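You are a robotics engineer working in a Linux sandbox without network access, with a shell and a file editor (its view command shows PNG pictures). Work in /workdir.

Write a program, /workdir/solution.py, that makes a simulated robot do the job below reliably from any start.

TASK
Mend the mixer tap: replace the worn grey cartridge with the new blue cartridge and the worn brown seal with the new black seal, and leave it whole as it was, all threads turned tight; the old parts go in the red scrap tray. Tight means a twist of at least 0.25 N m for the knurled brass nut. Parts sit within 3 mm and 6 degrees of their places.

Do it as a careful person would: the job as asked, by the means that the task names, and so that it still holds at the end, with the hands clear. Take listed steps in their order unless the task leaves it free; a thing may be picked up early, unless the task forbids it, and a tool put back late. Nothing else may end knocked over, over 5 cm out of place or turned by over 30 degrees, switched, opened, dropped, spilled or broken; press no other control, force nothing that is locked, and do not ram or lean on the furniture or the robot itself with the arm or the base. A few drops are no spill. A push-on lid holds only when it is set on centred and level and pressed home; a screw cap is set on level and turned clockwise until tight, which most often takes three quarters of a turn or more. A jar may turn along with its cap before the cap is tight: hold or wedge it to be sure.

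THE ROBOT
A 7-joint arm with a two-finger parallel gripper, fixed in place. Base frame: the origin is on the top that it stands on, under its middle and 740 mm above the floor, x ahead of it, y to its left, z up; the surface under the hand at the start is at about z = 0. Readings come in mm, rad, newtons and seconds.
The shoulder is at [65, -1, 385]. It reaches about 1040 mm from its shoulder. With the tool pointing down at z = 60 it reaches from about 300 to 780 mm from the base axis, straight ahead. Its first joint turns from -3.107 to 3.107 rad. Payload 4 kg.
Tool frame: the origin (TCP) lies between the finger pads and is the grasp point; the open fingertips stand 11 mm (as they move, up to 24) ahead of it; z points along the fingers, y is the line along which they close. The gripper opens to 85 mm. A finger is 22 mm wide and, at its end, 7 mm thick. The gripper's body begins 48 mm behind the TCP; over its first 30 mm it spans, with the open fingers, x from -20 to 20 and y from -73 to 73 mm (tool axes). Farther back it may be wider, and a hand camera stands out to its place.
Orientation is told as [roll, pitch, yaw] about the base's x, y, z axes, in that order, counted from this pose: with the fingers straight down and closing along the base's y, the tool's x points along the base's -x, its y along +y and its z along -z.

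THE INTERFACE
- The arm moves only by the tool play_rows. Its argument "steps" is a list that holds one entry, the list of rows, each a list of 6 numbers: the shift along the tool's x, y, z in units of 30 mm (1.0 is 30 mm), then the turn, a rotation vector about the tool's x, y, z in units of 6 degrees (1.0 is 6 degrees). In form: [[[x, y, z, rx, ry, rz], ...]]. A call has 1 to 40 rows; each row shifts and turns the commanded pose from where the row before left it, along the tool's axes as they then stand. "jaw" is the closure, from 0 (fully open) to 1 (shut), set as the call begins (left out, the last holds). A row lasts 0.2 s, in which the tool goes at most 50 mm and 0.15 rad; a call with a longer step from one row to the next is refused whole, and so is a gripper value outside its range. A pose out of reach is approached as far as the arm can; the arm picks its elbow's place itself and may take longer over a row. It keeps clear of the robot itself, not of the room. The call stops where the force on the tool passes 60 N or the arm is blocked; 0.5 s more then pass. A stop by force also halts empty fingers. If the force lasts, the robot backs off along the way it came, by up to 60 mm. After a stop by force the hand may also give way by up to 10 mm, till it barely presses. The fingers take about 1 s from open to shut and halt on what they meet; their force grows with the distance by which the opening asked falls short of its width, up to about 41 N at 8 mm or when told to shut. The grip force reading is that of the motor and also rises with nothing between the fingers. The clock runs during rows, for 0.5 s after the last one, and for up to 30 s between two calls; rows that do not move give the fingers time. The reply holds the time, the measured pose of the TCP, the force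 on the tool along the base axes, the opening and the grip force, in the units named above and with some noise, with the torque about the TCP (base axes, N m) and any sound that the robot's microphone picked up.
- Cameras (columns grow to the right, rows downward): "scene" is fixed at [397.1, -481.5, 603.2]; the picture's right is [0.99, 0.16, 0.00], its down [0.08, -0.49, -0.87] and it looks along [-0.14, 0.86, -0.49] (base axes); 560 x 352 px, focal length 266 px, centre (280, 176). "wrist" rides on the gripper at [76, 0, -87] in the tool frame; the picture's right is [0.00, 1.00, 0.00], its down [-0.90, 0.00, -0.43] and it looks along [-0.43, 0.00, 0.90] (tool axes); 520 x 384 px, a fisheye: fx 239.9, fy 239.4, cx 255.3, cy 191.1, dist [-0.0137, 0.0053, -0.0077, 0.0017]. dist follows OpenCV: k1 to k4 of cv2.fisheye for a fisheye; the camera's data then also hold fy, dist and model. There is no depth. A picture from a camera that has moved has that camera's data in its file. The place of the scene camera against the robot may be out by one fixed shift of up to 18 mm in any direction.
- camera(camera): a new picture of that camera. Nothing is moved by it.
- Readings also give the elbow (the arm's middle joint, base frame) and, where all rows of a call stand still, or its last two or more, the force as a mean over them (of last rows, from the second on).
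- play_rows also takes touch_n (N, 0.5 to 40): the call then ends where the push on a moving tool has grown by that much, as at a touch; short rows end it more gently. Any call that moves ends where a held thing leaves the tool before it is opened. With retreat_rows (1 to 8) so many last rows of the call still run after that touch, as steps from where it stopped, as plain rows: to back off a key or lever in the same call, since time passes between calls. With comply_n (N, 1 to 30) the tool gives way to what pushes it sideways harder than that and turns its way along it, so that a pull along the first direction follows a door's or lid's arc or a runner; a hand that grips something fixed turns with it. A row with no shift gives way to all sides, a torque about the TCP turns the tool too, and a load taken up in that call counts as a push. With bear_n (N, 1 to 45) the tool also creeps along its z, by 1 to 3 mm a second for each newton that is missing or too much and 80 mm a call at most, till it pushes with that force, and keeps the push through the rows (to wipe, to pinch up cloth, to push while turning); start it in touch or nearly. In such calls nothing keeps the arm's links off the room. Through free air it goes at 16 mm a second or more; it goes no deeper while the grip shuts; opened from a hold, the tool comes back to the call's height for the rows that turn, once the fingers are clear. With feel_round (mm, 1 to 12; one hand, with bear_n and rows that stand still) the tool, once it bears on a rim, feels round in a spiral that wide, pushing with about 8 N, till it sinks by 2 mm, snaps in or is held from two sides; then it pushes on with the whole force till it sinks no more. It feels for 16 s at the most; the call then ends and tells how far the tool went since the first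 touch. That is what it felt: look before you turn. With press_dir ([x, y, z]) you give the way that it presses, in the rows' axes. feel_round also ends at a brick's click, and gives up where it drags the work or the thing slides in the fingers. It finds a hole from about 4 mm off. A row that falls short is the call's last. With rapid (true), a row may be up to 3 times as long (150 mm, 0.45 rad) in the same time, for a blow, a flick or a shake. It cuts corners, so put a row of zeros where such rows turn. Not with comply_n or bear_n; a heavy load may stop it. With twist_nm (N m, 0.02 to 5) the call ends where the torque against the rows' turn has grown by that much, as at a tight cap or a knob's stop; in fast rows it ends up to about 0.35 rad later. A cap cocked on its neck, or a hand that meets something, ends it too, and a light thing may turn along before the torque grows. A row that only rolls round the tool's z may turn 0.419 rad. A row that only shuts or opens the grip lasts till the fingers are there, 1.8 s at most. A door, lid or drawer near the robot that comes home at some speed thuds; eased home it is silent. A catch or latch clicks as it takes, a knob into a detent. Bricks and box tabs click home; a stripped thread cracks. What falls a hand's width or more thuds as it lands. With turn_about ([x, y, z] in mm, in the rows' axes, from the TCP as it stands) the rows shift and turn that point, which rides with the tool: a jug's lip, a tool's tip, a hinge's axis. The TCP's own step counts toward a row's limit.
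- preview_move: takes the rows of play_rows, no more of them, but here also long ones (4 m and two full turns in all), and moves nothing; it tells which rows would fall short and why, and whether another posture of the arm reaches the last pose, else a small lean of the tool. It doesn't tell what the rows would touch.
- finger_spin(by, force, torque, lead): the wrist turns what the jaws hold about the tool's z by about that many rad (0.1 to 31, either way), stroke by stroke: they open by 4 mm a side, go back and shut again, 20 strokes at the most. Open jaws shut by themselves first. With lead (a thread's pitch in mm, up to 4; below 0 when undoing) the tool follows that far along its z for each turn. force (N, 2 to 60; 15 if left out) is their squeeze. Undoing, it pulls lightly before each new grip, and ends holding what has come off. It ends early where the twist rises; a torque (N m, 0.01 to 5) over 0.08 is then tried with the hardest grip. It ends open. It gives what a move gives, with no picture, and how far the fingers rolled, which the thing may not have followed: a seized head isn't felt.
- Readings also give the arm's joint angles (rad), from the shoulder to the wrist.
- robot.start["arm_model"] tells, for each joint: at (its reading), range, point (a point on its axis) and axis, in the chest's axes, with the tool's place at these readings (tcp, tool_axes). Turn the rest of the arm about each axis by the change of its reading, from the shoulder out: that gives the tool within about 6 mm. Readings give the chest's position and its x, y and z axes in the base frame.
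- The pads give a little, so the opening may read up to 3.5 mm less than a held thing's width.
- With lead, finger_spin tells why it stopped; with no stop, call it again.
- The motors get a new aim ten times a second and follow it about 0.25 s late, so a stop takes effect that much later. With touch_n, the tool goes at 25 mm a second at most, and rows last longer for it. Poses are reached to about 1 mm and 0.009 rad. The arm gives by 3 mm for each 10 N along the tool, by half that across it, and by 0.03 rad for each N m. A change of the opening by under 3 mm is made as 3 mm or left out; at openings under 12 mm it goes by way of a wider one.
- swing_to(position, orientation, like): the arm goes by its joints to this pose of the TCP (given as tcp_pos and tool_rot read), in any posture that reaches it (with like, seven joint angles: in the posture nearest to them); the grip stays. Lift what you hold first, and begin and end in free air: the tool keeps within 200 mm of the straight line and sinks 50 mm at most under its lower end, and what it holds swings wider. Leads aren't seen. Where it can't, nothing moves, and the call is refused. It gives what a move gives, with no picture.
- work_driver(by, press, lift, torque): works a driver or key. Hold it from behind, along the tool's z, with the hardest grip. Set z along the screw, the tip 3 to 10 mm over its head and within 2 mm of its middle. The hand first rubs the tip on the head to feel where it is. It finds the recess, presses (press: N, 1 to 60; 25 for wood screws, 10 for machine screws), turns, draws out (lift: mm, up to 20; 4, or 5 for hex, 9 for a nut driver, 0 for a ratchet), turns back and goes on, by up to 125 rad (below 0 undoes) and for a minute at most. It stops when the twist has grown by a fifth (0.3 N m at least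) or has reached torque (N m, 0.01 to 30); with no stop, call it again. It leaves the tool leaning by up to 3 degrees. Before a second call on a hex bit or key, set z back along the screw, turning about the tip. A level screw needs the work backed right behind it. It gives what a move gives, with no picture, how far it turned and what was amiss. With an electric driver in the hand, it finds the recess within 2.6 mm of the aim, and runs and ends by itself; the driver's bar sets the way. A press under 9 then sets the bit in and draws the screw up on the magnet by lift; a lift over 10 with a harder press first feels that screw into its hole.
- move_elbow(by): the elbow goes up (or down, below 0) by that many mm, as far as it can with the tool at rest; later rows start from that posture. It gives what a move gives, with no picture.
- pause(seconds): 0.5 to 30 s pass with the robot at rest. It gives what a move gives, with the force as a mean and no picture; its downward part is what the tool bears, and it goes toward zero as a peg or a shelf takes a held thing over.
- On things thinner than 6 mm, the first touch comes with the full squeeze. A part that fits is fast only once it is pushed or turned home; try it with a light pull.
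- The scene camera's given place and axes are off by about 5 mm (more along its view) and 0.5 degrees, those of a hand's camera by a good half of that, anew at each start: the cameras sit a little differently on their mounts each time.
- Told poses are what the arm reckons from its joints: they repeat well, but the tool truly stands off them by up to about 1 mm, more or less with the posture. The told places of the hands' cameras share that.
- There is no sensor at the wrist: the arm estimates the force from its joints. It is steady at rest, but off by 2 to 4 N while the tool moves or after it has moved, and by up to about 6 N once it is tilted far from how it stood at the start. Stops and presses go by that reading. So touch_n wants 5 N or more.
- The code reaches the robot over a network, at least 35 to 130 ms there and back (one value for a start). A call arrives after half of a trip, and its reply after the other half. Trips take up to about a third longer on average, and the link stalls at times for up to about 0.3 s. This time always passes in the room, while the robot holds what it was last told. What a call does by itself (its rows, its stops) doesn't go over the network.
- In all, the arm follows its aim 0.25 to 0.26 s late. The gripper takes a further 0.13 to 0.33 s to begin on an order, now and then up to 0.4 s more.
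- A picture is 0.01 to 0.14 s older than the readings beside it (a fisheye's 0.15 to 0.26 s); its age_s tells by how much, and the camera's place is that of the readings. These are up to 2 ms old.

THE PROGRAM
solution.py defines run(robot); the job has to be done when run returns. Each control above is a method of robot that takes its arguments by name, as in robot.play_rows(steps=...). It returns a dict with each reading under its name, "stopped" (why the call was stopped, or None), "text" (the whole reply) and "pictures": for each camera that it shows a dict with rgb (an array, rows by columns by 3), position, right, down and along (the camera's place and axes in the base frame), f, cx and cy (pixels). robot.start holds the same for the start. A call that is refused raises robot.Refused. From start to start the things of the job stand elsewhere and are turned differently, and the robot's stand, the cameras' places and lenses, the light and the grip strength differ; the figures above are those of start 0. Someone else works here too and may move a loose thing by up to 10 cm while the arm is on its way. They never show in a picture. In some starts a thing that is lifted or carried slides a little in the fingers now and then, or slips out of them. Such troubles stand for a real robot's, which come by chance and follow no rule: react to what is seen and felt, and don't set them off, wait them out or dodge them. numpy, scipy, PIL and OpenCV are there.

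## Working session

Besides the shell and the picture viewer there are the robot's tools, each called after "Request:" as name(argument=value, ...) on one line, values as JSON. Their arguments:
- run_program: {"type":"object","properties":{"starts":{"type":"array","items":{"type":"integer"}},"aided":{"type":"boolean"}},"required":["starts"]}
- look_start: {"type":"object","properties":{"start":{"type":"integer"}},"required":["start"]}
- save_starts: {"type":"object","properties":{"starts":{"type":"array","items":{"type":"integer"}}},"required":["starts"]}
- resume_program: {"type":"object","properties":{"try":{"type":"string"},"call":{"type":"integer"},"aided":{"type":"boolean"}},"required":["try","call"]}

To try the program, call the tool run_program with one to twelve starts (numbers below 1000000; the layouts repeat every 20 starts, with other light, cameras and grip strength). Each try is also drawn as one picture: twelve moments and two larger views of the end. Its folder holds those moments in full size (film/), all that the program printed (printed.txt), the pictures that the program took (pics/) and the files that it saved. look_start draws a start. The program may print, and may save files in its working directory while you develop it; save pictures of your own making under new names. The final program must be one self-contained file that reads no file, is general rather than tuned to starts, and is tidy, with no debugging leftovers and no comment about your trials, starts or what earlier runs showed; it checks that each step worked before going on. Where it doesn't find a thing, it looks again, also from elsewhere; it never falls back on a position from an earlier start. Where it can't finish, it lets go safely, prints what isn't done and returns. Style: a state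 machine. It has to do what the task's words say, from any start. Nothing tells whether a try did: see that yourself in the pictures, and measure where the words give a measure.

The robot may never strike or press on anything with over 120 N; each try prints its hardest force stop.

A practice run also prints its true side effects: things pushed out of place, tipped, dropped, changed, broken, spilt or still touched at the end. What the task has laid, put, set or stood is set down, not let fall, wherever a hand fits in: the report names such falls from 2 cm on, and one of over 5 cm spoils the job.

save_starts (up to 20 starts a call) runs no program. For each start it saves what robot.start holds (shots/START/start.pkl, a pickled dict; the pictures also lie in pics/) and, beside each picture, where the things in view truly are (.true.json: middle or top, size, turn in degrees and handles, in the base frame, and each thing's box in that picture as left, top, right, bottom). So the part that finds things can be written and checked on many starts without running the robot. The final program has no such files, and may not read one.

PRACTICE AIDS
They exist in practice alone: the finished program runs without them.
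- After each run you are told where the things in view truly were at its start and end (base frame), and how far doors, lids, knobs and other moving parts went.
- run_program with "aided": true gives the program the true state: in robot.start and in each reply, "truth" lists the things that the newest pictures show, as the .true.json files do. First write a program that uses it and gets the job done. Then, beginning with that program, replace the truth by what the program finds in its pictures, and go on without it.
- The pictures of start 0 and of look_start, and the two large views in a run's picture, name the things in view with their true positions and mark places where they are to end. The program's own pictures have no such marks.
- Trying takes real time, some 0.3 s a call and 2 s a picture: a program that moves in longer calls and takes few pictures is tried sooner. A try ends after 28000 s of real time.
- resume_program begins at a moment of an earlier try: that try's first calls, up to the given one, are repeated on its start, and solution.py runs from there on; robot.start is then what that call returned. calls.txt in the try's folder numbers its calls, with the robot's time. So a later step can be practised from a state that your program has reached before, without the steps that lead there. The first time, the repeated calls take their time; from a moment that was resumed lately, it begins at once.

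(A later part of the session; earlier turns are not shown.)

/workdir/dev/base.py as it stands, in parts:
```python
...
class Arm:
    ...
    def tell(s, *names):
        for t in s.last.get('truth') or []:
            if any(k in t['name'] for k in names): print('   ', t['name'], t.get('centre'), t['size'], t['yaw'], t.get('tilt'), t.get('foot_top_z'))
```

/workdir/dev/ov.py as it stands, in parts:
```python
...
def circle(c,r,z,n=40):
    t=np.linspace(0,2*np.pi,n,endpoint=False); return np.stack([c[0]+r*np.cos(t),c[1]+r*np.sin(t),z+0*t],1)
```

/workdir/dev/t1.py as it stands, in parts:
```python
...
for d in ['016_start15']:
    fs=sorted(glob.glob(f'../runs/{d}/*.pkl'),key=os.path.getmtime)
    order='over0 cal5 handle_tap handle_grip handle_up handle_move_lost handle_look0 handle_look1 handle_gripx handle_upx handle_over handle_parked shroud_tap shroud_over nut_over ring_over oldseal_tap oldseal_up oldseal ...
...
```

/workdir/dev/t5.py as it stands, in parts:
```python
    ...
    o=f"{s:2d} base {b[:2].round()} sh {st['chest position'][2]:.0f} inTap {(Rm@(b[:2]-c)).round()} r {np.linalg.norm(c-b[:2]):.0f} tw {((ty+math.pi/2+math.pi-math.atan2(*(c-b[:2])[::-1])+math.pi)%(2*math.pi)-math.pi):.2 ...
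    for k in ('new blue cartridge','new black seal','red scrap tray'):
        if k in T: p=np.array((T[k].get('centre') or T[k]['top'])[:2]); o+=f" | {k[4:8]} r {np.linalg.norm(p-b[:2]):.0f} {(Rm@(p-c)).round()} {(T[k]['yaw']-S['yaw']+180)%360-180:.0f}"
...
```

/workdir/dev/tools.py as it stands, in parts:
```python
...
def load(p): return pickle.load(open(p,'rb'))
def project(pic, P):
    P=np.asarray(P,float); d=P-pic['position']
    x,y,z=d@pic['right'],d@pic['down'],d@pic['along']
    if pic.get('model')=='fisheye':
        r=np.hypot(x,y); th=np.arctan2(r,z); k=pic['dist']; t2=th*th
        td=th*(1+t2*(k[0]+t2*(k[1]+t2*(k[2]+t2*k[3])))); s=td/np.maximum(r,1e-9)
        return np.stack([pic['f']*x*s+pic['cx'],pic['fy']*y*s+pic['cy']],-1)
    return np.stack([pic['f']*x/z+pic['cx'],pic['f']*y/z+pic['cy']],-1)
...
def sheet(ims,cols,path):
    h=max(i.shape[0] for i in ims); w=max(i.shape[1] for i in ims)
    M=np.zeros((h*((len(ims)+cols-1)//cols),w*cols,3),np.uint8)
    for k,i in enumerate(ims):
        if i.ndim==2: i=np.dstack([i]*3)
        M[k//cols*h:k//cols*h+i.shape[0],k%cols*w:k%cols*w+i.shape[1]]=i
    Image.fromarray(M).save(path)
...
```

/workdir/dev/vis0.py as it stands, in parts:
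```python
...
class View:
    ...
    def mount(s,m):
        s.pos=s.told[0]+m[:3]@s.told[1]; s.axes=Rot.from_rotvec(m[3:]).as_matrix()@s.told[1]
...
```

View /tmp/a.png

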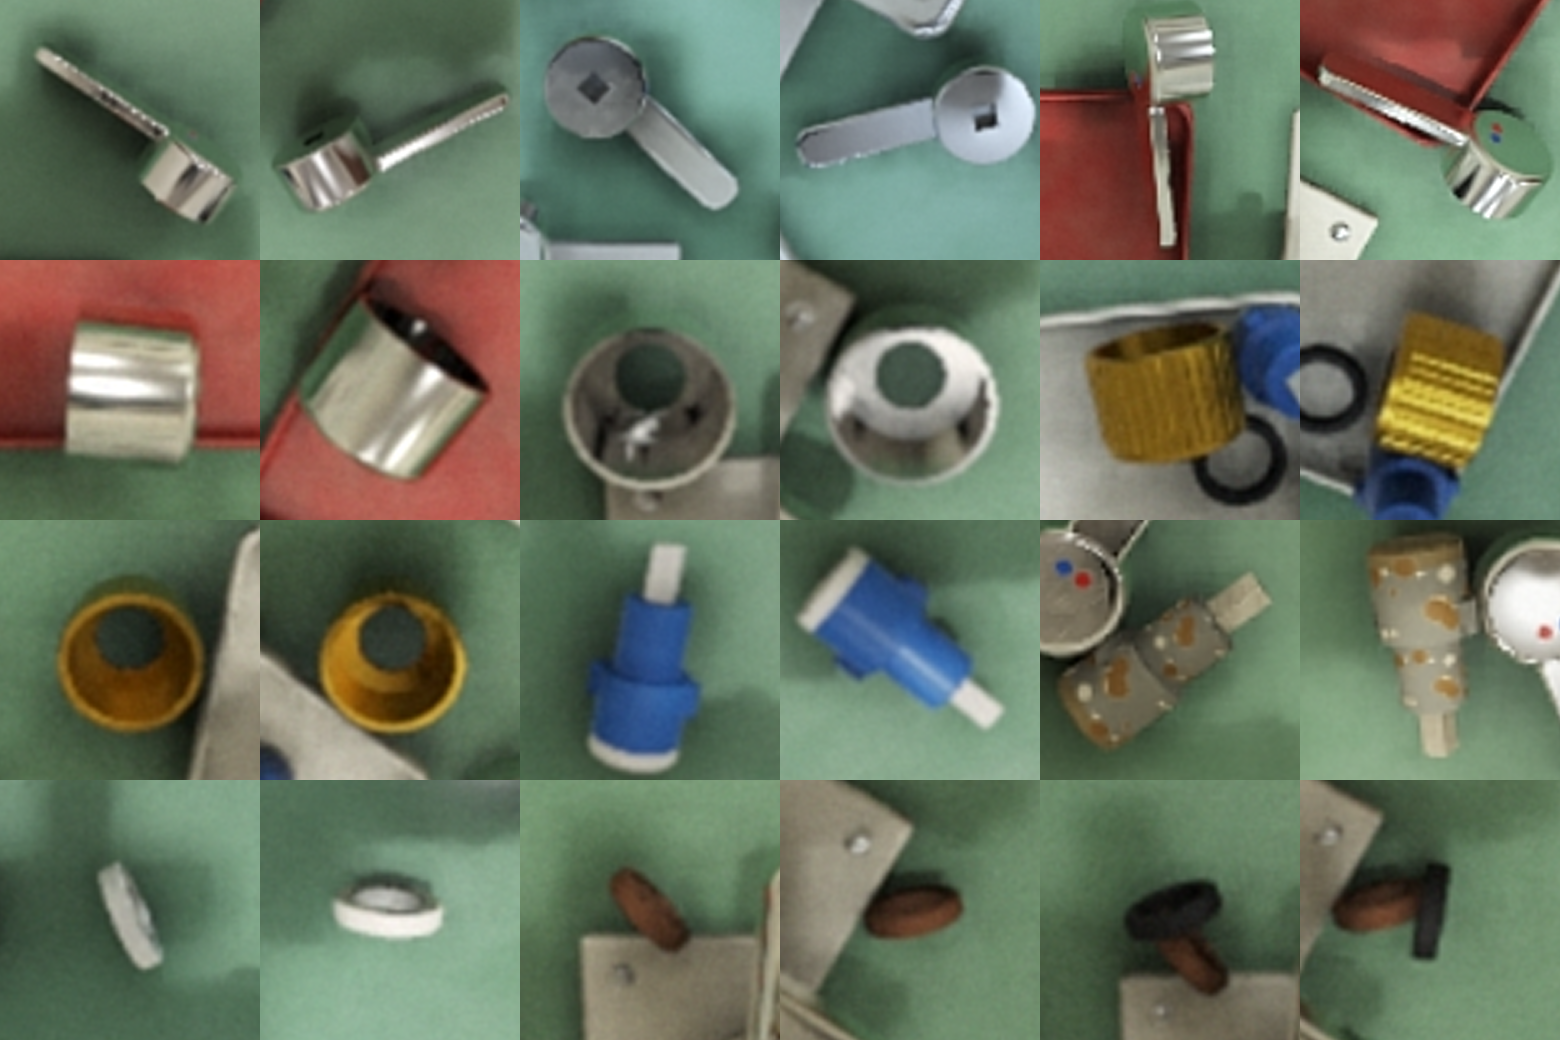

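```bash
cd /workdir/dev; cat > p_head.py <<'E'
"""Mend the mixer tap: change its cartridge and seal and put it together again.

The program is a state machine (class Repair). All lengths are in mm and all angles in rad. A pose
is a 4 x 4 matrix in the base frame. A part's own frame has its origin in the middle of its foot
and z along its axis; the tap's frame lies on the table, with the spout towards -y.
"""
import math
from dataclasses import dataclass, field
from functools import cached_property

import cv2
import numpy as np
from scipy.optimize import least_squares
from scipy.spatial.transform import Rotation

X, Y, Z = np.eye(3)


# ---------------------------------------------------------------- geometry

def wrap(angle):
    return (angle + math.pi) % math.tau - math.pi


def unit(vectors):
    return vectors / np.maximum(np.linalg.norm(vectors, axis=-1, keepdims=True), 1e-9)


def heading(vector):
    return math.atan2(vector[1], vector[0])


def level(angle):
    """The level unit vector with that heading."""
    return np.array([math.cos(angle), math.sin(angle), 0.0])


def turn(vector):
    return Rotation.from_rotvec(vector).as_matrix()


def turn_onto(a, b):
    """The rotation vector of the shortest turn from direction a to direction b."""
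    axis = np.cross(a, b)
    return unit(axis) * math.atan2(np.linalg.norm(axis), a @ b)


def frame(position=(0, 0, 0), rotation=np.eye(3)):
    pose = np.eye(4)
    pose[:3, :3], pose[:3, 3] = rotation, position
    return pose


def shifted(pose, shift):
    return frame(pose[:3, 3] + shift, pose[:3, :3])


def apply(pose, points):
    return np.asarray(points, float) @ pose[:3, :3].T + pose[:3, 3]


def tilt_of(pose):
    return math.acos(np.clip(pose[2, 2], -1, 1))


def grid(*axes):
    return np.stack(np.meshgrid(*axes, indexing="ij"), -1).reshape(-1, len(axes)).astype(float)


def spread(low, high, step):
    """Evenly spaced values from low to high, both included."""
    return np.linspace(low, high, max(1, math.ceil((high - low) / step)) + 1)

E
cat > p_shape.py <<'E'

# ---------------------------------------------------------------- shapes

class Shape:
    """A solid made of tubes about z (bore radius, radius, bottom, top) and of boxes (two corners).

    rims lists the circles (radius, height) that show as edges, where the tubes' own do not fit.
    """

    def __init__(self, tubes=(), boxes=(), rims=None, step=2.5):
        self.tubes, self.step = tubes, step
        self.boxes = [np.array(box, float) for box in boxes]
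        if rims is None:
            rims = sorted({(r, z) for tube in tubes for r in tube[:2] if r for z in tube[2:]})
        edges, faces = [], []
        for radius, z in rims:
            out = self._round(radius, step)
            edges.append(np.hstack([radius * out + z * Z, np.cross(Z, out)]))
        for bore, radius, bottom, top in tubes:
            for r in spread(bore + 1.2, radius - 1.2, 2 * step):
                out = self._round(r, 2 * step)
                faces += [np.hstack([r * out + z * Z, 0 * out + side * Z])
                          for z, side in ((bottom, -1), (top, 1))]
            out = self._round(radius, 2 * step)
            faces += [np.hstack([radius * out + z * Z, out])
                      for z in spread(bottom + 1.5, top - 1.5, 2 * step)]
        for low, high in self.boxes:
            for k, way in enumerate(np.eye(3)):
                inner = [spread(a + 1, b - 1, step * 2) for a, b in zip(low, high)]
                for end, side in ((low[k], -1), (high[k], 1)):
                    points = grid(*inner[:k], [end], *inner[k + 1:])
                    faces.append(np.hstack([points, 0 * points + side * way]))
                ends = list(zip(low, high))
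                points = grid(*ends[:k], spread(low[k] + 1, high[k] - 1, step), *ends[k + 1:])
                edges.append(np.hstack([points, 0 * points + way]))
        self.edges, self.faces = np.vstack(edges), np.vstack(faces)
        self.hull = np.vstack([self.edges[:, :3], self.faces[:, :3]])
        self.height = self.hull[:, 2].max()

    @staticmethod
    def _round(radius, step):
        angles = spread(0, math.tau, step / radius)[:-1]
        return np.stack([np.cos(angles), np.sin(angles), 0 * angles], 1)

    def contains(self, points, skin=0.25):
        r, z = np.hypot(points[..., 0], points[..., 1]), points[..., 2]
        inside = np.zeros(r.shape, bool)
        for bore, radius, bottom, top in self.tubes:
            inside |= (r >= bore + skin * (bore > 0)) & (r < radius - skin) & (z > bottom) & (z < top)
        for low, high in self.boxes:
            inside |= ((points > low + skin) & (points < high - skin)).all(-1)
        return inside

    def in_sight(self, points, eye):
        steps = np.geomspace(0.8, 70, 22)[:, None, None]
        return ~self.contains(points + steps * unit(eye - points)).any(0)

    def outline(self, eye):
        """The edge points, with their tangents, that are seen from eye (in the shape's frame)."""
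        edges, distance = [self.edges], math.hypot(eye[0], eye[1])
        for _, radius, bottom, top in self.tubes:
            if distance > 2 * radius and top - bottom > 5:
                for side in (-1, 1):
                    foot = radius * level(heading(eye) + side * math.acos(radius / distance))
                    edges.append([[*foot[:2], z, *Z] for z in spread(bottom + 1, top - 1, self.step)])
        edges = np.vstack(edges)
        sight = unit(eye - edges[:, :3])
        across = np.abs((sight * edges[:, 3:]).sum(1)) < 0.85
        return edges[across & self.in_sight(edges[:, :3], eye)]

    def surface(self, eye, up):
        """The points of the faces that look upwards and are seen from eye."""
        points, normals = self.faces[:, :3], self.faces[:, 3:]
        points = points[(normals @ up > 0.6) & ((unit(eye - points) * normals).sum(1) > 0.3)]
        return points[self.in_sight(points, eye)]

E
cat > p_view.py <<'E'

# ---------------------------------------------------------------- pictures

def sample(image, pixels):
    """The image's values at the given places (column, row); zero outside it."""
    shape, count = pixels.shape[:-1], pixels[..., 0].size
    places = np.zeros((-(-count // 1024) * 1024, 2), np.float32)
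    places[:count] = pixels.reshape(-1, 2)
    values = cv2.remap(image, places.reshape(-1, 1024, 2), None, cv2.INTER_LINEAR)
    return values.reshape(len(places), *image.shape[2:])[:count].reshape(shape + image.shape[2:])


def blur(image, sigma):
    return cv2.GaussianBlur(image, (0, 0), sigma)


class View:
    """A picture and the place of its camera, corrected by the error of the camera's mount."""

    def __init__(self, picture, mount=np.zeros(6), white=np.ones(3)):
        self.rgb = (picture["rgb"] / white).astype(np.float32)
        self.told_eye = np.array(picture["position"], float)
        self.told_axes = np.array([picture["right"], picture["down"], picture["along"]], float)
        self.focus = np.array([picture["f"], picture.get("fy") or picture["f"]])
        self.centre = np.array([picture["cx"], picture["cy"]]) - 0.5
        self.fisheye = picture["dist"] if picture.get("model") == "fisheye" else None
        self.open = np.ones(self.rgb.shape[:2], np.float32)
        if self.fisheye is not None:
            lens = np.zeros(self.open.shape, np.uint8)
            lit = cv2.findNonZero((blur(picture["rgb"].max(2), 2) > 20).astype(np.uint8))
            cv2.fillConvexPoly(lens, cv2.convexHull(lit), 1)
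            self.open *= cv2.erode(lens, np.ones((11, 11)))
        self.remount(mount)

    def remount(self, mount):
        self.eye = self.told_eye + mount[:3] @ self.told_axes
        self.axes = turn(mount[3:]) @ self.told_axes

    def _stretch(self, angle):
        return 1 + sum(k * angle ** (2 * n + 2) for n, k in enumerate(self.fisheye))

    def project(self, points):
        d = (points - self.eye) @ self.axes.T
        if self.fisheye is None:
            return d[..., :2] / np.maximum(d[..., 2:], 1.0) * self.focus + self.centre
        r = np.maximum(np.hypot(d[..., 0], d[..., 1]), 1e-9)
        angle = np.minimum(np.arctan2(r, d[..., 2]), 1.5)
        return d[..., :2] * (angle * self._stretch(angle) / r)[..., None] * self.focus + self.centre

    def on_level(self, pixels, z):
        """Where the rays of these pixels meet the level z."""
        flat = (np.asarray(pixels, float) - self.centre) / self.focus
        r = angle = np.linalg.norm(flat, axis=-1, keepdims=True)
        if self.fisheye is None:
            angle = np.arctan(r)
        else:
            for _ in range(5):
                angle = r / self._stretch(angle)
        rays = np.concatenate([unit(flat) * np.sin(angle), np.cos(angle)], -1) @ self.axes
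        return self.eye + rays * (z - self.eye[2]) / np.minimum(rays[..., 2:], -1e-3)

    def cover(self, points, margin=2):
        """Leave out the part of the picture that the hull of these points takes up."""
        hull = cv2.convexHull(np.round(self.project(points)).astype(np.int32))
        cv2.fillConvexPoly(self.open, hull, 0)
        cv2.polylines(self.open, [hull], True, 0, 2 * margin + 1)

    @cached_property
    def edges(self):
        """Per pixel (cos 2a, sin 2a) of the edge's normal, about 1 long on any clear edge."""
        smooth = blur(np.sqrt(self.rgb + 0.02), 0.8)
        dx, dy = (cv2.Scharr(smooth, -1, k, 1 - k, scale=1 / 32) for k in (1, 0))
        xx, yy, xy = (dx * dx).mean(2), (dy * dy).mean(2), (dx * dy).mean(2)
        grain = np.median((xx + yy)[self.open > 0])
        scale = self.open / (cv2.dilate(xx + yy, np.ones((3, 3))) + 8 * grain + 4e-5)
        return np.dstack([(xx - yy) * scale, 2 * xy * scale])

    @cached_property
    def soft_edges(self):
        return 1.6 * blur(self.edges, 1.2)

    def trace(self, pose, outline):
        """The pixels of an outline and its normals in the picture."""
        points = apply(pose, outline[:, :3])
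        pixels = self.project(points)
        along = unit(self.project(points + outline[:, 3:] @ pose[:3, :3].T * 0.3) - pixels)
        return pixels, along[:, ::-1] * [1, -1]

    @staticmethod
    def agreement(edges, pixels, normals):
        """How well the picture's edges at these pixels agree with the normals."""
        nx, ny = normals[..., 0], normals[..., 1]
        values = sample(edges, pixels)
        return values[..., 0] * (nx * nx - ny * ny) + values[..., 1] * 2 * nx * ny

    def nearest_edges(self, pixels, normals, reach):
        """For each pixel the best edge along its normal, and the weight that it deserves."""
        steps = np.arange(-reach - 0.75, reach + 0.76, 0.25)
        profile = self.agreement(self.edges, pixels[:, None] + steps[:, None] * normals[:, None],
                                 normals[:, None])
        best = 3 + (profile * np.exp(-0.5 * (steps / reach) ** 2))[:, 3:-3].argmax(1)
        around = np.take_along_axis(profile, best[:, None] + np.arange(-3, 4), 1)
        weights = np.maximum(around - 0.5 * around[:, 3:4], 1e-6)
        offsets = steps[best] + weights @ np.arange(-3, 4) * 0.25 / weights.sum(1)
        return pixels + offsets[:, None] * normals, np.clip(around[:, 3] - 0.2, 0, 1)


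def eye_in(pose, view):
    return pose[:3, :3].T @ (view.eye - pose[:3, 3])


def fit_outline(shape, views, pose_of, leeway, reaches=(3, 1.5, 1)):
    """The parameters for which the shape at pose_of(parameters) lies on the pictures' edges.

    They start at zero; leeway tells how far each of them may be expected to be off.
    """
    values = np.zeros(len(leeway))
    for reach in reaches:
        pose, found = pose_of(values * leeway), []
        for view in views:
            outline = shape.outline(eye_in(pose, view))
            pixels, normals = view.trace(pose, outline)
            found.append((view, outline[:, :3], normals, *view.nearest_edges(pixels, normals, reach)))

        def misses(values):
            pose = pose_of(values * leeway)
            return np.concatenate([((view.project(apply(pose, points)) - edges) * normals).sum(1)
                                   * weights * 2 / reach
                                   for view, points, normals, edges, weights in found] + [values])

        values = least_squares(misses, values, loss="soft_l1", f_scale=0.7, max_nfev=8).x
    return values * leeway


def edge_scores(shape, views, pose):
    """The agreement of all the seen edge points of the shape with the pictures."""
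    scores = []
    for view in views:
        pixels, normals = view.trace(pose, shape.outline(eye_in(pose, view)))
        scores.append(view.agreement(view.edges, pixels, normals)[sample(view.open, pixels) > 0.5])
    return np.concatenate(scores)

E
cat > lab.py <<'E'
import pickle, math, sys, time, os
import numpy as np, cv2
from tools import load, sheet
for f in os.environ.get('PARTS','p_head p_shape p_view').split(): exec(compile(open(f+'.py').read(),f,'exec'))
CAL=pickle.load(open('cal.pkl','rb'))
NAMES={'cart':'new blue cartridge','seal':'new black seal','ring':'pressure ring','nut':'knurled brass nut','shroud':'chrome shroud','handle':'mixer handle','oldcart':'worn grey cartridge','oldseal':'worn brown seal'}
np.set_printoptions(precision=2,suppress=True,linewidth=200)
_W={}
def tapframe(d): x=CAL[d]; return frame([x[6],x[7],0],turn(x[8]*Z))
def white(d):
    if d not in _W:
        e='016_start9' if d=='017_start9' else d
        v=View(load(f'../runs/{e}/cal0.pkl'),CAL[d][:6]); P=apply(tapframe(d),grid([-62,-52,-44,44,52,62],np.arange(-35,36,5),[5]))
        _W[d]=np.median(sample(v.rgb,v.project(P)),0)
    return _W[d]
def getv(d,n):
    p=load(f'../runs/{d}/{n}.pkl'); v=View(p,CAL[d][:6],white(d)); v.pic=p
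    v.tool=frame(p['tcp'],Rotation.from_euler('xyz',p['rot']).as_matrix()@np.diag([-1.,1,-1])); v.width=p['width']
    v.truth={t['name']:t for t in p['truth'] or []}
    return v
def zoom(v,centre,half,s,curves=(),img=None):
    q=v.project(np.array(centre,float)); x0,y0=(q-half).round().astype(int)
    M=np.array([[1/s,0,x0+.5/s-.5],[0,1/s,y0+.5/s-.5]]); im=cv2.warpAffine(v.pic['rgb'] if img is None else img,M,(int(2*half*s),int(2*half*s)),flags=cv2.INTER_CUBIC|cv2.WARP_INVERSE_MAP)
    for P,col in curves:
        for u in (v.project(P)-[x0,y0]+.5)*s-.5: cv2.circle(im,(int(round(u[0]*8)),int(round(u[1]*8))),7,col,-1,cv2.LINE_AA,3)
    return im
def draw(v,shape,pose,half=45,s=3,mid=None):
    o=shape.outline(eye_in(pose,v)); c=apply(pose,(shape.hull.min(0)+shape.hull.max(0))/2) if mid is None else mid
    return zoom(v,c,half,s,[(apply(pose,o[:,:3]),(255,0,255))])
def truepose(t,shape):
    R=turn(math.radians(t['yaw'])*Z); return frame(np.array(t['centre'])-R@((shape.hull.min(0)+shape.hull.max(0))/2),R)
FULL=['015_start0']+[f'016_start{k}' for k in (1,2,5,9,10)]
E
cat > shapes0.py <<'E'
def mk(k,p=None):
    if k=='nut':
        R,r,rb,H=p if p is not None else (22.3,12.3,19.5,32); return Shape([(rb,R,0,H),(r,R-.5,H-3,H)],rims=[(R,0),(R-.5,H),(r,H),(rb,0),(r,H-3)])
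    if k=='shroud':
        R,r,rs,zs=p if p is not None else (25.4,12.5,24.3,34.5); return Shape([(23.5,R,0,32),(r,rs-1,32,36),(r,20,36,38)],rims=[(R,0),(23.5,0),(rs,zs),(r,38),(r,35.5)])
    if k=='ring':
        R,r=p if p is not None else (17.4,11.8); return Shape([(r,R,0,7)])
    if k=='seal':
        R,r,a,b=p if p is not None else (16.4,11.2,1,7); return Shape([(r,R,a,b)])
    if k=='cart':
        R,r,s,lx,ly,lz=p if p is not None else (15,10.8,4.5,18,3.5,21); return Shape([(0,R,0,30),(0,r,30,54)],[((-s,-s,54),(s,s,72)),((-lx,-ly,lz),(lx,ly,30))])
    if k=='handle':
        R,rt,zt,w,L,z0,z1=p if p is not None else (21,20,23,11,81,18,24); return Shape([(0,R,0,21),(0,rt-1,21,25)],[((-w,-L,z0),(w,-19,z1))],rims=[(R,0),(rt,zt)])
P0={'nut':(22.3,12.3,19.5,32),'shroud':(25.4,12.5,24.3,34.5),'ring':(17.4,11.8),'seal':(16.4,11.2,1,7),'cart':(15,10.8,4.5,18,3.5,21),'handle':(21,20,23,11,81,18,24)}
E
cat > t7.py <<'E'
from lab import *
exec(open('shapes0.py').read())
ims=[]
for k in ('cart','seal','ring','nut','shroud','handle'):
    sh=mk(k)
    for d in FULL:
        for n in ('look0','look1'):
            v=getv(d,f'{k}_{n}'); t=v.truth.get(NAMES[k])
            if not t: continue
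            p0=truepose(t,sh); p0[2,3]=t['foot_top_z'][0]
            f=lambda x: frame(p0[:3,3]+[x[0],x[1],0],turn(x[2]*Z)@p0[:3,:3])
            t0=time.time(); x=fit_outline(sh,[v],f,np.array([3,3,.1]))
            sc=edge_scores(sh,[v],f(x))
            print(k,d[4:],n,(v.tool[:3,:3].T@[x[0],x[1],0])[:2],round(math.degrees(x[2]),1),'n',len(sc),'s %.2f'%sc.mean(),'%.2fs'%(time.time()-t0),end=' | ')
            if d in (FULL[2],FULL[4]): ims.append(draw(v,sh,f(x),*( (26,5) if n=='look0' and k!='handle' else (43.4,3) if k!='handle' or n=='look0' else (87,1.5))))
        print()
sheet(ims,6,'/tmp/a.png')
E
python t7.py
```

```text
cart start0 look0 [ 0.13 -0.56] 1.4 n 138 s 0.39 0.05s | cart start0 look1 [-0.64 -0.58] 1.1 n 148 s 0.41 0.05s | 
cart start1 look0 [-0.07  0.81] 1.3 n 136 s 0.36 0.06s | cart start1 look1 [ 0.06 -0.18] -4.0 n 150 s 0.33 0.06s | 
cart start2 look0 [-0.17  0.39] -0.5 n 137 s 0.34 0.05s | cart start2 look1 [0.18 0.4 ] -1.2 n 144 s 0.29 0.04s | 
cart start5 look0 [-0.17 -0.11] 1.3 n 132 s 0.39 0.05s | cart start5 look1 [-0.77  0.16] -2.2 n 150 s 0.30 0.05s | 
cart start9 look0 [-0.45 -0.69] -3.2 n 132 s 0.36 0.05s | cart start9 look1 [-1.03 -0.03] -1.5 n 151 s 0.26 0.04s | 
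cart start10 look0 [0.38 0.11] 2.8 n 137 s 0.42 0.04s | cart start10 look1 [0.35 0.39] -0.6 n 137 s 0.37 0.05s | 
seal start0 look0 [ 1.22 -0.82] 0.1 n 109 s 0.76 0.04s | seal start0 look1 [ 0.66 -1.48] 3.5 n 107 s 0.68 0.04s | 
seal start1 look0 [0.77 0.78] -7.2 n 109 s 0.77 0.04s | seal start1 look1 [0.43 0.59] -5.3 n 107 s 0.62 0.04s | 
seal start2 look0 [0.15 0.3 ] -6.7 n 109 s 0.75 0.05s | seal start2 look1 [-0.02 -0.29] 1.1 n 107 s 0.57 0.04s | 
seal start5 look0 [-0.27  0.66] -6.6 n 109 s 0.76 0.05s | seal start5 look1 [-0.83  0.76] -5.1 n 106 s 0.65 0.04s | 
seal start9 look0 [-0.13 -0.63] 7.2 n 108 s 0.77 0.04s | seal start9 look1 [-0.15  0.02] -7.3 n 106 s 0.65 0.05s | 
seal start10 look0 [ 1.07 -0.09] 9.2 n 109 s 0.78 0.05s | seal start10 look1 [ 0.32 -0.04] 5.5 n 106 s 0.64 0.04s | 
ring start0 look0 [ 0.87 -0.16] 6.9 n 112 s 0.75 0.04s | ring start0 look1 [ 1.   -0.51] 0.2 n 111 s 0.67 0.05s | 
ring start1 look0 [0.23 1.07] -0.3 n 112 s 0.76 0.04s | ring start1 look1 [0.55 0.58] -0.1 n 111 s 0.66 0.04s | 
ring start2 look0 [-0.52  0.61] -0.1 n 113 s 0.77 0.03s | ring start2 look1 [ 0.61 -1.53] 0.6 n 116 s 0.60 0.04s | 
ring start5 look0 [0.44 0.33] -0.0 n 112 s 0.76 0.04s | ring start5 look1 [-0.01 -1.2 ] 0.7 n 111 s 0.69 0.04s | 
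ring start9 look0 [ 0.33 -0.97] 5.9 n 113 s 0.77 0.04s | ring start9 look1 [ 0.59 -0.39] -0.1 n 111 s 0.67 0.04s | 
ring start10 look0 [ 1.05 -0.09] 0.3 n 113 s 0.78 0.04s | ring start10 look1 [0.68 0.18] 0.1 n 111 s 0.66 0.04s | 
nut start0 look0 [ 1.33 -0.71] 3.8 n 157 s 0.60 0.04s | nut start0 look1 [ 0.34 -1.54] 1.3 n 155 s 0.58 0.04s | 
nut start1 look0 [0.55 0.92] -1.6 n 158 s 0.56 0.04s | nut start1 look1 [ 0.02 -0.29] 0.1 n 153 s 0.55 0.04s | 
nut start2 look0 [-0.12  0.02] -3.6 n 158 s 0.53 0.04s | nut start2 look1 [-0.29  0.04] 0.2 n 154 s 0.51 0.04s | 
nut start5 look0 [-0.12 -0.65] 4.0 n 159 s 0.54 0.05s | nut start5 look1 [-0.69 -0.35] 2.0 n 154 s 0.56 0.04s | 
nut start9 look0 [ 0.21 -0.93] 2.2 n 158 s 0.60 0.06s | nut start9 look1 [0.72 0.18] -5.7 n 154 s 0.57 0.04s | 
nut start10 look0 [ 0.58 -0.53] 3.7 n 159 s 0.58 0.05s | nut start10 look1 [-0.26  0.04] 0.0 n 154 s 0.55 0.04s | 
shroud start0 look0 [ 1.61 -0.47] 1.1 n 157 s 0.62 0.05s | shroud start0 look1 [ 0.7 -2. ] 0.9 n 160 s 0.54 0.04s | 
shroud start1 look0 [0.72 0.97] -2.3 n 154 s 0.58 0.04s | shroud start1 look1 [ 0.82 -0.01] -5.9 n 159 s 0.49 0.04s | 
shroud start2 look0 [0.43 0.1 ] 0.6 n 154 s 0.59 0.04s | shroud start2 look1 [0.75 0.2 ] 6.8 n 158 s 0.52 0.04s | 
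shroud start5 look0 [ 0.21 -0.37] 0.1 n 154 s 0.59 0.05s | shroud start5 look1 [-0.33 -1.24] 3.6 n 159 s 0.51 0.04s | 
shroud start9 look0 [ 0.08 -1.57] 2.6 n 156 s 0.59 0.05s | shroud start9 look1 [-0.01 -0.62] 6.5 n 160 s 0.53 0.03s | 
shroud start10 look0 [ 0.69 -0.38] -0.1 n 154 s 0.61 0.05s | shroud start10 look1 [ 0.45 -0.11] -0.7 n 159 s 0.55 0.05s | 
handle start0 look0 [ 0.8  -1.38] -1.9 n 168 s 0.44 0.04s | handle start0 look1 [ 0.04 -0.91] -1.2 n 130 s 0.38 0.04s | 
handle start1 look0 [0.17 0.49] 0.2 n 169 s 0.41 0.04s | handle start1 look1 [-0.07  0.16] -1.5 n 128 s 0.40 0.04s | 
handle start2 look0 [0.05 0.05] -0.2 n 168 s 0.52 0.03s | handle start2 look1 [-0.54  0.17] -1.1 n 133 s 0.42 0.04s | 
handle start5 look0 [0.27 0.08] -0.5 n 168 s 0.51 0.04s | handle start5 look1 [0.23 0.56] -1.2 n 122 s 0.37 0.04s | 
handle start9 look0 [ 0.22 -1.63] -2.1 n 169 s 0.41 0.04s | handle start9 look1 [-0.56 -1.01] -1.7 n 131 s 0.42 0.04s | 
handle start10 look0 [-0.33 -0.75] -0.6 n 168 s 0.52 0.04s | handle start10 look1 [-1.91 -0.72] -1.7 n 159 s 0.51 0.04s | 
```

View /tmp/a.png

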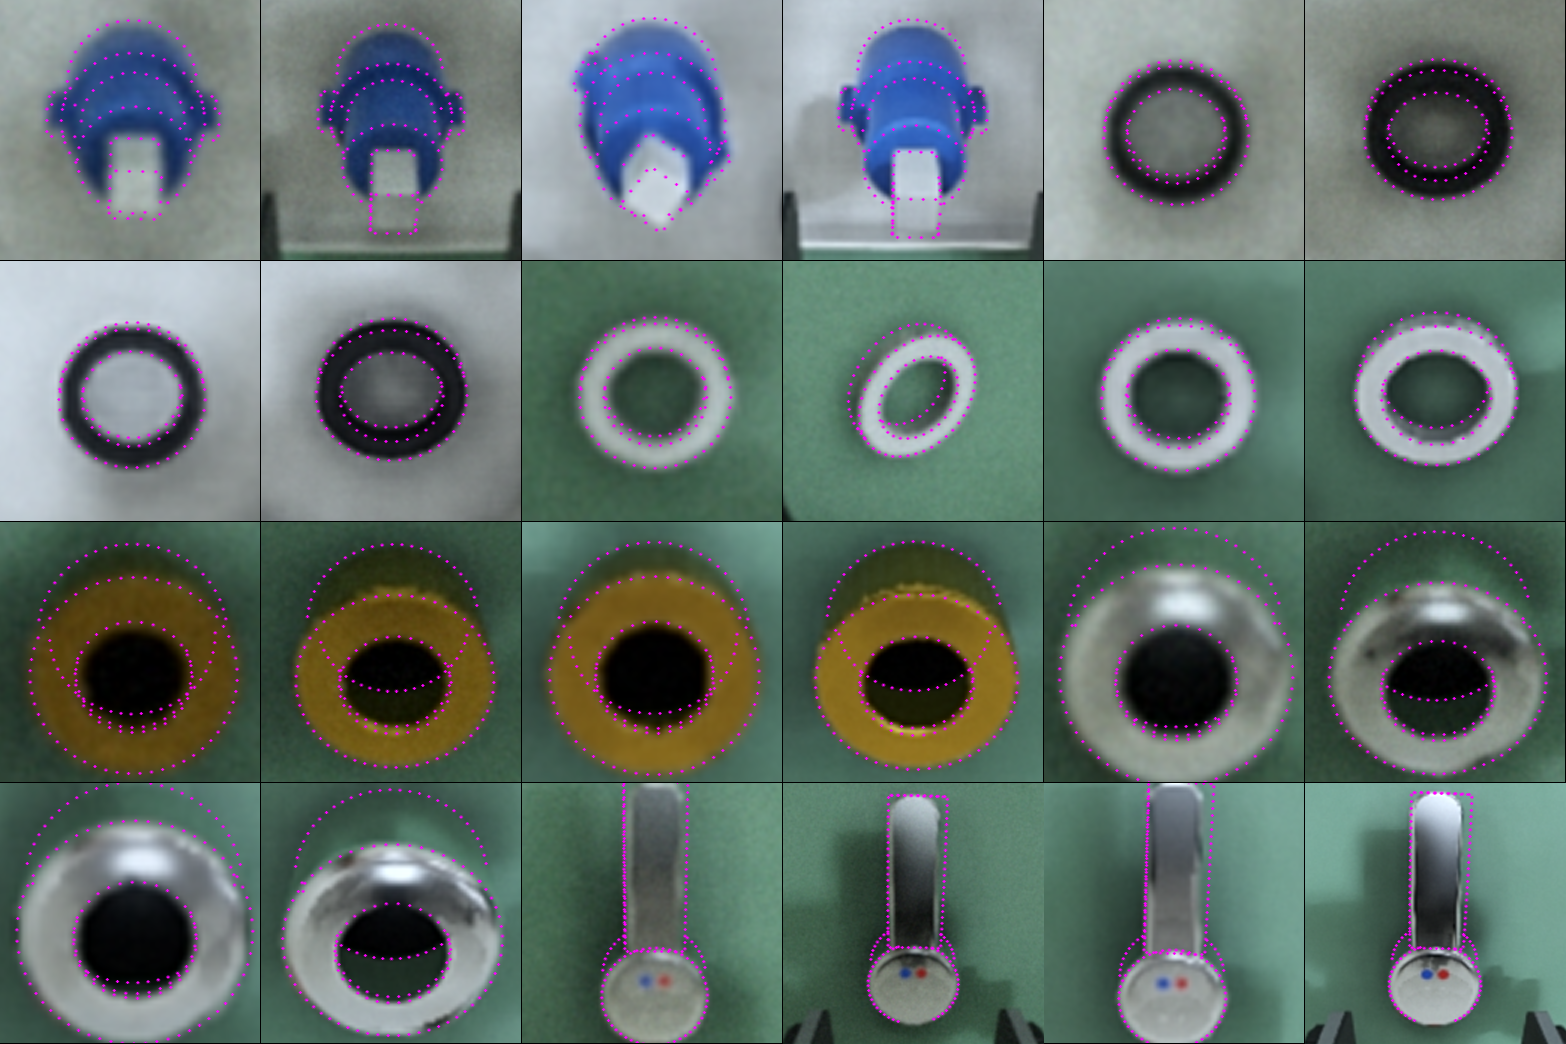

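```bash
cd /workdir/dev; cat > t8.py <<'E'
from lab import *
exec(open('shapes0.py').read())
S={k:[] for k in list(NAMES)+['table','red','tray']}
def st(c): c=np.log(c+0.02); return np.stack([c[:,0]-c[:,1],c[:,2]-c[:,1],c.max(1)],1)
import glob
for d in CAL:
    if d[:3]=='017': continue
    print(d,white(d),end=' ')
    for f in sorted(glob.glob(f'../runs/{d}/*.pkl')):
        n=os.path.basename(f)[:-4]
        if not any(n.endswith(e) for e in ('look0','look1','w1','w2','parked','cal0')): continue
        v=getv(d,n)
        for k in NAMES:
            t=v.truth.get(NAMES[k])
            if not t or t['tilt']>3 or t['foot_top_z'][0]>6: continue
            sh=mk(k.replace('old','')); p=truepose(t,sh); q=v.project(apply(p,sh.surface(eye_in(p,v),Z)))
            if len(q) and q[:,1].max()<230 and q[:,1].min()>20 and abs(q[:,0]-255).max()<170: S[k].append(np.median(st(sample(v.rgb,q)),0))
        if n=='cal0':
            S['table'].append(np.median(st(sample(v.rgb,v.project(apply(tapframe(d),grid(np.arange(-50,200,10),[-130,-160,-190],[0]))))),0)); print(S['table'][-1],end=' ')
            for k,nm in (('red','red scrap tray'),('tray','spares tray')):
                t=v.truth[nm]; S[k].append(np.median(st(sample(v.rgb,v.project(apply(frame((t.get('centre') or t['top'])[:2]+[4],turn(math.radians(t['yaw'])*Z)),grid(np.arange(-50,50,10),[-35,35],[0]))))),0))
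    print()
for k,a in S.items(): a=np.array(a); print(k,len(a),'lo',np.percentile(a,3,0),'med',np.median(a,0),'hi',np.percentile(a,97,0))
E
python t8.py
```

```text
015_start0 [210.94 217.57 211.8 ] [-0.26 -0.14 -0.21] 
016_start1 [184.2  190.73 185.45] [-0.26 -0.15 -0.22] 
016_start2 [171.48 184.08 179.12] [-0.27 -0.13 -0.21] 
016_start4 [191.11 186.61 177.76] [-0.24 -0.14 -0.18] 
016_start5 [198.99 201.19 188.01] [-0.27 -0.14 -0.24] 
016_start6 [206.   196.   174.59] [-0.23 -0.17 -0.23] 
016_start9 [189.21 199.9  207.9 ] [-0.26 -0.12 -0.18] 
016_start10 [191.62 192.13 179.05] [-0.28 -0.15 -0.25] 
016_start15 [187.18 186.01 175.93] [-0.27 -0.14 -0.21] 
019_start23 [188.45 185.88 173.44] [-0.26 -0.15 -0.23] 
019_start27 [181.33 176.35 159.16] [-0.26 -0.16 -0.26] 
019_start28 [204.42 198.97 189.2 ] [-0.24 -0.13 -0.18] 
019_start31 [206.25 202.67 197.53] [-0.25 -0.13 -0.2 ] 
019_start32 [182.03 179.07 166.89] [-0.23 -0.17 -0.2 ] 
019_start33 [222.96 218.5  209.02] [-0.26 -0.14 -0.2 ] 
019_start34 [214.94 217.   206.73] [-0.25 -0.16 -0.22] 
019_start36 [202.09 212.21 208.88] [-0.26 -0.14 -0.19] 
019_start37 [187.27 188.17 179.15] [-0.28 -0.14 -0.3 ] 
019_start38 [218.34 212.94 203.05] [-0.25 -0.15 -0.23] 
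cart 44 lo [-0.36  0.03 -0.62] med [-0.21  0.33 -0.24] hi [-0.02  0.51 -0.03]
seal 70 lo [-0.05 -0.06 -1.85] med [-0.01  0.   -1.32] hi [ 0.02  0.06 -0.7 ]
ring 35 lo [-0.08 -0.04 -0.12] med [-0.02  0.    0.01] hi [-0.    0.02  0.21]
nut 30 lo [ 0.12 -1.22 -0.58] med [ 0.25 -1.03 -0.33] hi [ 0.29 -0.86 -0.04]
shroud 29 lo [-0.03 -0.08 -0.46] med [-0.01 -0.06 -0.29] hi [-0.   -0.03 -0.13]
handle 64 lo [-0.02 -0.1  -0.51] med [ 0.   -0.07 -0.32] hi [ 0.02  0.01 -0.14]
oldcart 6 lo [ 0.02 -0.1  -0.86] med [ 0.04 -0.09 -0.69] hi [ 0.06 -0.06 -0.65]
oldseal 21 lo [-0.   -0.25 -1.29] med [ 0.34 -0.17 -0.71] hi [ 0.39 -0.03 -0.41]
table 19 lo [-0.28 -0.17 -0.28] med [-0.26 -0.14 -0.21] hi [-0.23 -0.12 -0.18]
red 19 lo [ 0.63 -0.12 -0.17] med [ 0.7  -0.07 -0.13] hi [ 0.72 -0.05 -0.1 ]
tray 19 lo [-0.01 -0.01 -0.06] med [-0.    0.01  0.03] hi [0.   0.02 0.07]
```

```bash
cd /workdir/dev; python - <<'E'
s=open('p_view.py').read()
s=s.replace('''    @cached_property
    def soft_edges(self):
        return 1.6 * blur(self.edges, 1.2)
''','''    @cached_property
    def soft_edges(self):
        return blur(self.edges, 1.3)

    @cached_property
    def colours(self):
        """Per pixel, the index of the nearest colour in HUES; -1 where nothing is seen."""
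        light = np.log(blur(self.rgb, 0.7) + 0.02)
        hue = light[..., None, ::2] - light[..., None, 1:2]
        index = ((hue - list(HUES.values())) ** 2).sum(-1).argmin(-1)
        index[(index == list(HUES).index("grey")) & (light.max(-1) < -1.15)] = len(HUES)
        return np.where(self.open > 0, index, -1)

    def mask(self, *names):
        return np.isin(self.colours, [[*HUES, "black"].index(name) for name in names]).astype(np.float32)
''')
s=s.replace('''def sample(image''','''# log(red / green) and log(blue / green) under a light that makes the tap's plate white
HUES = {"green": (-0.26, -0.14), "grey": (0.0, -0.03), "red": (0.72, -0.07), "brown": (0.33, -0.2),
        "brass": (0.15, -0.9), "blue": (-0.3, 0.4)}


def sample(image''',1)
open('p_view.py','w').write(s)
E
cat > p_find.py <<'E'

# ---------------------------------------------------------------- finding the parts

@dataclass(eq=False)
class Part:
    name: str
    shape: Shape
    colours: tuple
    symmetry: float = 0.0     # the least turn about its axis after which it is the same; 0 if round
    two_faced: bool = False   # it is the same either way up
    pose: np.ndarray = None

    @cached_property
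    def middle(self):
        return (self.shape.hull.min(0) + self.shape.hull.max(0)) / 2

    def rests(self, upright_only):
        """The poses in which it can lie on a level top, with its middle over the origin."""
        step = 8 / np.abs(self.shape.hull - self.middle).max()
        ways = [(np.eye(3), self.symmetry)]
        if not upright_only:
            ways += [(turn(math.pi * Y), self.symmetry)] * (not self.two_faced)
            ways += [(turn(math.pi / 2 * X), math.pi if self.two_faced else math.tau)] * (self.symmetry < 4)
            ways += [(turn(side * math.pi / 2 * Y) @ turn(side * 0.12 * Z), math.tau)
                     for side in (-1, 1) if self.symmetry > 4]
        for rotation, span in ways:
            for angle in np.arange(0, span or step, step):
                turned = turn(angle * Z) @ rotation
                yield frame([*-(turned @ self.middle)[:2], -(self.shape.hull @ turned[2]).min()], turned)


def correlate(image, pixels, weights, reach):
    """The weighted mean of the image at the pixels, for all their shifts of up to reach."""
    pixels = np.round(pixels).astype(int)
    low, size = pixels.min(0), np.ptp(pixels, axis=0) + 1
    template = np.zeros((size[1], size[0], weights.shape[1]), np.float32)
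    np.add.at(template, tuple((pixels - low).T[::-1]), weights / len(pixels))
    window = cv2.warpAffine(image, np.float32([[1, 0, reach - low[0]], [0, 1, reach - low[1]]]),
                            tuple(map(int, size + 2 * reach)), flags=cv2.INTER_NEAREST)
    return cv2.matchTemplate(window, template, cv2.TM_CCORR)


def slide_to_match(part, view, colour, pose, reach):
    """The best score of the part within reach of the pose, in a level shift, and that pose."""
    eye, middle = eye_in(pose, view), apply(pose, part.middle)
    pixels, normals = view.trace(pose, part.shape.outline(eye))
    faces = view.project(apply(pose, part.shape.surface(eye, pose[2, :3])))
    if not len(faces):
        return 0.0, pose
    reach = math.ceil(reach * view.focus[0] / np.linalg.norm(eye))
    nx, ny = normals.T
    score = correlate(view.soft_edges, pixels, np.stack([nx * nx - ny * ny, 2 * nx * ny], 1), reach)
    score *= correlate(colour, faces, np.ones((len(faces), 1)), reach)
    shift = np.array(np.unravel_index(score.argmax(), score.shape)[::-1]) - reach
    return score.max(), shifted(pose, view.on_level(view.project(middle) + shift, middle[2]) - middle)


def refine(part, views, pose, leeway, reaches=(3, 1.5, 1)):
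    """Fit the pose to the edges; leeway is that of its shifts and turns along the base's axes."""
    middle = apply(pose, part.middle)

    def pose_of(values):
        rotation = turn(values[3:])
        return frame(middle + values[:3] + rotation @ (pose[:3, 3] - middle), rotation @ pose[:3, :3])

    return pose_of(fit_outline(part.shape, views, pose_of, np.array(leeway, float), reaches))


def likeness(part, views, pose):
    """How well the part at that pose explains the pictures, by edges and colour; 1 at the most."""
    edges = edge_scores(part.shape, views, pose)
    colour = np.concatenate([
        sample(view.mask(*part.colours),
               view.project(apply(pose, part.shape.surface(eye_in(pose, view), pose[2, :3]))))
        for view in views])
    return edges.sum() / (len(edges) + 20) * colour.sum() / (len(colour) + 1)


def candidates(part, view, spots, reach, upright_only=False):
    """The poses that match best near the spots, as (score, pose), the best first."""
    colour, rests = view.mask(*part.colours), list(part.rests(upright_only))
    found = [slide_to_match(part, view, colour, shifted(rest, spot), reach)
             for spot in spots for rest in rests]
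    return sorted(found, key=lambda item: -item[0])


def distinct(part, found, count, distance, angle=math.pi):
    """The first so many of the poses that differ from all before them in place or tilt."""
    kept = []
    for _, pose in found:
        if len(kept) < count and all(
                np.linalg.norm(apply(pose, part.middle)[:2] - apply(other, part.middle)[:2]) > distance
                or pose[:3, 2] @ other[:3, 2] < math.cos(angle) for other in kept):
            kept.append(pose)
    return kept


def identify(part, views, spot, reach):
    """The likeness and pose of the part near the spot, however it lies, from two or more views."""
    best = (0.0, None)
    for view in views:
        for pose in distinct(part, candidates(part, view, [spot], reach), 5, 6, 0.5):
            pose = refine(part, views, pose, [4, 4, 4, 0.15, 0.15, 0.15], (6, 3, 2, 1))
            best = max(best, (likeness(part, views, pose), pose), key=lambda item: item[0])
    return best

E
cat > parts0.py <<'E'
exec(open('shapes0.py').read())
PARTS={'handle':Part('handle',mk('handle',(21,20,23,10,81,18,24)),('grey','black'),math.tau),'shroud':Part('shroud',mk('shroud'),('grey','black')),'nut':Part('nut',mk('nut',(22.3,11.8,19.5,32)),('brass',)),
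'ring':Part('ring',mk('ring'),('grey',),two_faced=True),'seal':Part('seal',mk('seal'),('black',),two_faced=True),'oldseal':Part('oldseal',mk('seal'),('brown',),two_faced=True),
'cart':Part('cart',mk('cart'),('blue',),math.pi),'oldcart':Part('oldcart',mk('cart'),('grey','brown'),math.pi)}
E
cat > t9.py <<'E'
import os; os.environ['PARTS']='p_head p_shape p_view p_find'
from lab import *
exec(open('parts0.py').read())
from multiprocessing import Pool
cv2.setNumThreads(1)
def job(a):
    d,k=a; part=PARTS[k]
    try: V=[getv(d,f'{k}_w{i}') for i in (1,2)]
    except FileNotFoundError: return
    t=V[0].truth.get(NAMES[k]) or V[1].truth.get(NAMES[k])
    if not t or t['centre'][2]<0: return
    c=np.array(t['centre']); t0=time.time()
    s,p=identify(part,V,np.array([c[0]+7,c[1]-6,2]),22)
    if p is None: return f'{d} {k} none',None,None
    e=apply(p,part.middle)-c
    return f"{d[4:]} {k:8s} s {s:.2f} err {e.round(1)} tilt {math.degrees(tilt_of(p)):.0f} / {t['tilt']} {time.time()-t0:.1f}s"+('  <<<<' if np.abs(e).max()>3.5 or min(abs(math.degrees(tilt_of(p))-t['tilt']),abs(180*part.two_faced-math.degrees(tilt_of(p))-t['tilt']))>10 else ''),[draw(v,part.shape,p,43.4 if k!='handle' else 65,1.5 if k!='handle' else 1) for v in V],(d,k,p)
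jobs=[(d,k) for k in PARTS for d in CAL if d[:3] in ('017','019')]
with Pool(2) as P: R=[r for r in P.map(job,jobs) if r]
for r in R: print(r[0])
sheet([i for r in R if r[1] for i in r[1]],12,'/tmp/a.png')
pickle.dump([r[2] for r in R if r[2] and '<<' not in r[0]],open('fallen.pkl','wb'))
E
python t9.py
```

```text
start23 handle   s 0.50 err [-0.6  0.3 -2.6] tilt 3 / 0 2.1s
start27 handle   s 0.40 err [-2.4  0.6 -1.1] tilt 11 / 0 2.5s  <<<<
start28 handle   s 0.34 err [ 2.4  1.8 -2.7] tilt 83 / 90 1.8s
start31 handle   s 0.45 err [ 1.5 -0.2 -2.2] tilt 3 / 0 2.1s
start32 handle   s 0.46 err [ -1.7   4.6 -12.3] tilt 169 / 0 2.1s  <<<<
start33 handle   s 0.39 err [-0.2  2.4 -1.9] tilt 4 / 0 2.1s
start34 handle   s 0.36 err [-3.  -2.1 -3.1] tilt 86 / 70 1.8s  <<<<
start36 handle   s 0.38 err [0.4 1.7 1.1] tilt 10 / 0 1.8s
start37 handle   s 0.42 err [-1.1 -1.1 -2.7] tilt 1 / 0 2.1s
start38 handle   s 0.35 err [ 0.6  1.3 -0.6] tilt 98 / 90 1.7s
start9 handle   s 0.41 err [ 0.6  1.  -2.1] tilt 174 / 180 2.1s
start23 shroud   s 0.45 err [-0.3  0.6 -0.6] tilt 179 / 180 0.7s
start27 shroud   s 0.34 err [-0.8 -0.4 -2.7] tilt 89 / 90 0.7s
start28 shroud   s 0.46 err [ 0.5  1.1 -2.4] tilt 179 / 180 0.7s
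start32 shroud   s 0.40 err [-1.9  1.1 -1.5] tilt 4 / 0 0.7s
start33 shroud   s 0.34 err [-0.1  0.8 -1.2] tilt 1 / 0 0.8s
start34 shroud   s 0.39 err [ 0.5  0.3 -2. ] tilt 179 / 180 0.8s
start37 shroud   s 0.38 err [-0.5  0.8 -2.4] tilt 5 / 0 0.9s
start38 shroud   s 0.36 err [ 0.  -0.5 -2.6] tilt 180 / 180 0.9s
start9 shroud   s 0.29 err [-3.6 -2.7 -1.6] tilt 86 / 90 0.8s  <<<<
start27 nut      s 0.63 err [-0.  -0.8 -0.8] tilt 180 / 180 0.6s
start28 nut      s 0.57 err [-1.1  0.4 -1. ] tilt 2 / 0 0.6s
019_start33 nut none
start37 nut      s 0.39 err [ 1.5 -0.4  0.2] tilt 89 / 90 0.6s
start38 nut      s 0.63 err [-0.9 -1.2 -1.4] tilt 179 / 180 0.6s
start9 nut      s 0.40 err [-0.   0.9 -1.9] tilt 179 / 180 0.6s
start23 ring     s 0.67 err [ 0.   0.3 -0.5] tilt 5 / 0 0.5s
start27 ring     s 0.56 err [ 0.1 -0.4 -1.4] tilt 90 / 90 0.4s
start28 ring     s 0.72 err [-0.4 -0.  -2.4] tilt 3 / 0 0.5s
start32 ring     s 0.67 err [ 0.1  0.7 -1.8] tilt 5 / 0 0.5s
start33 ring     s 0.47 err [ 0.1  1.3 -0.6] tilt 91 / 90 0.5s
start34 ring     s 0.67 err [-0.1 -0.  -1.1] tilt 5 / 0 0.5s
start37 ring     s 0.67 err [-0.3 -1.3 -1.5] tilt 5 / 0 0.6s
start9 ring     s 0.22 err [ 22.5 -16.9 -42.7] tilt 87 / 12 0.5s  <<<<
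start27 seal     s 0.30 err [ 0.1 -0.4 -2. ] tilt 90 / 91 0.6s
start28 seal     s 0.18 err [-8.2  3.2 -0.4] tilt 93 / 52 0.5s  <<<<
start32 seal     s 0.38 err [-0.4  0.5 -1.3] tilt 5 / 0 0.5s
start34 seal     s 0.60 err [-0.4  0.1 -2.6] tilt 5 / 180 0.6s
start9 seal     s 0.38 err [ 0.   1.4 -2.6] tilt 6 / 0 0.6s
start27 oldseal  s 0.38 err [-0.3 -1.  -0.8] tilt 93 / 90 0.6s
start28 oldseal  s 0.48 err [-1.   0.8 -3.5] tilt 92 / 90 0.7s  <<<<
start32 oldseal  s 0.37 err [ 0.3  1.6 -1. ] tilt 6 / 0 0.7s
start34 oldseal  s 0.47 err [-0.4  0.3 -0.8] tilt 2 / 0 0.6s
start9 oldseal  s 0.38 err [ 0.6  0.9 -5. ] tilt 10 / 0 0.7s  <<<<
start27 cart     s 0.26 err [-0.2 -0.3 -1.3] tilt 89 / 89 1.1s
start28 cart     s 0.31 err [-0.2  0.3 -0.5] tilt 87 / 90 1.1s
start32 cart     s 0.23 err [ 0.6  1.  -1.6] tilt 83 / 84 1.1s
start34 cart     s 0.33 err [ 0.7 -0.5 -2.6] tilt 90 / 90 1.2s
start27 oldcart  s 0.27 err [-1.1 -0.3 -2.6] tilt 89 / 90 1.3s
start28 oldcart  s 0.23 err [ 0.2 -0.2 -2.3] tilt 88 / 90 1.1s
start32 oldcart  s 0.27 err [-0.1  0.3 -1.3] tilt 91 / 90 1.1s
start34 oldcart  s 0.29 err [-0.8  0.4 -2.8] tilt 90 / 90 1.1s
```

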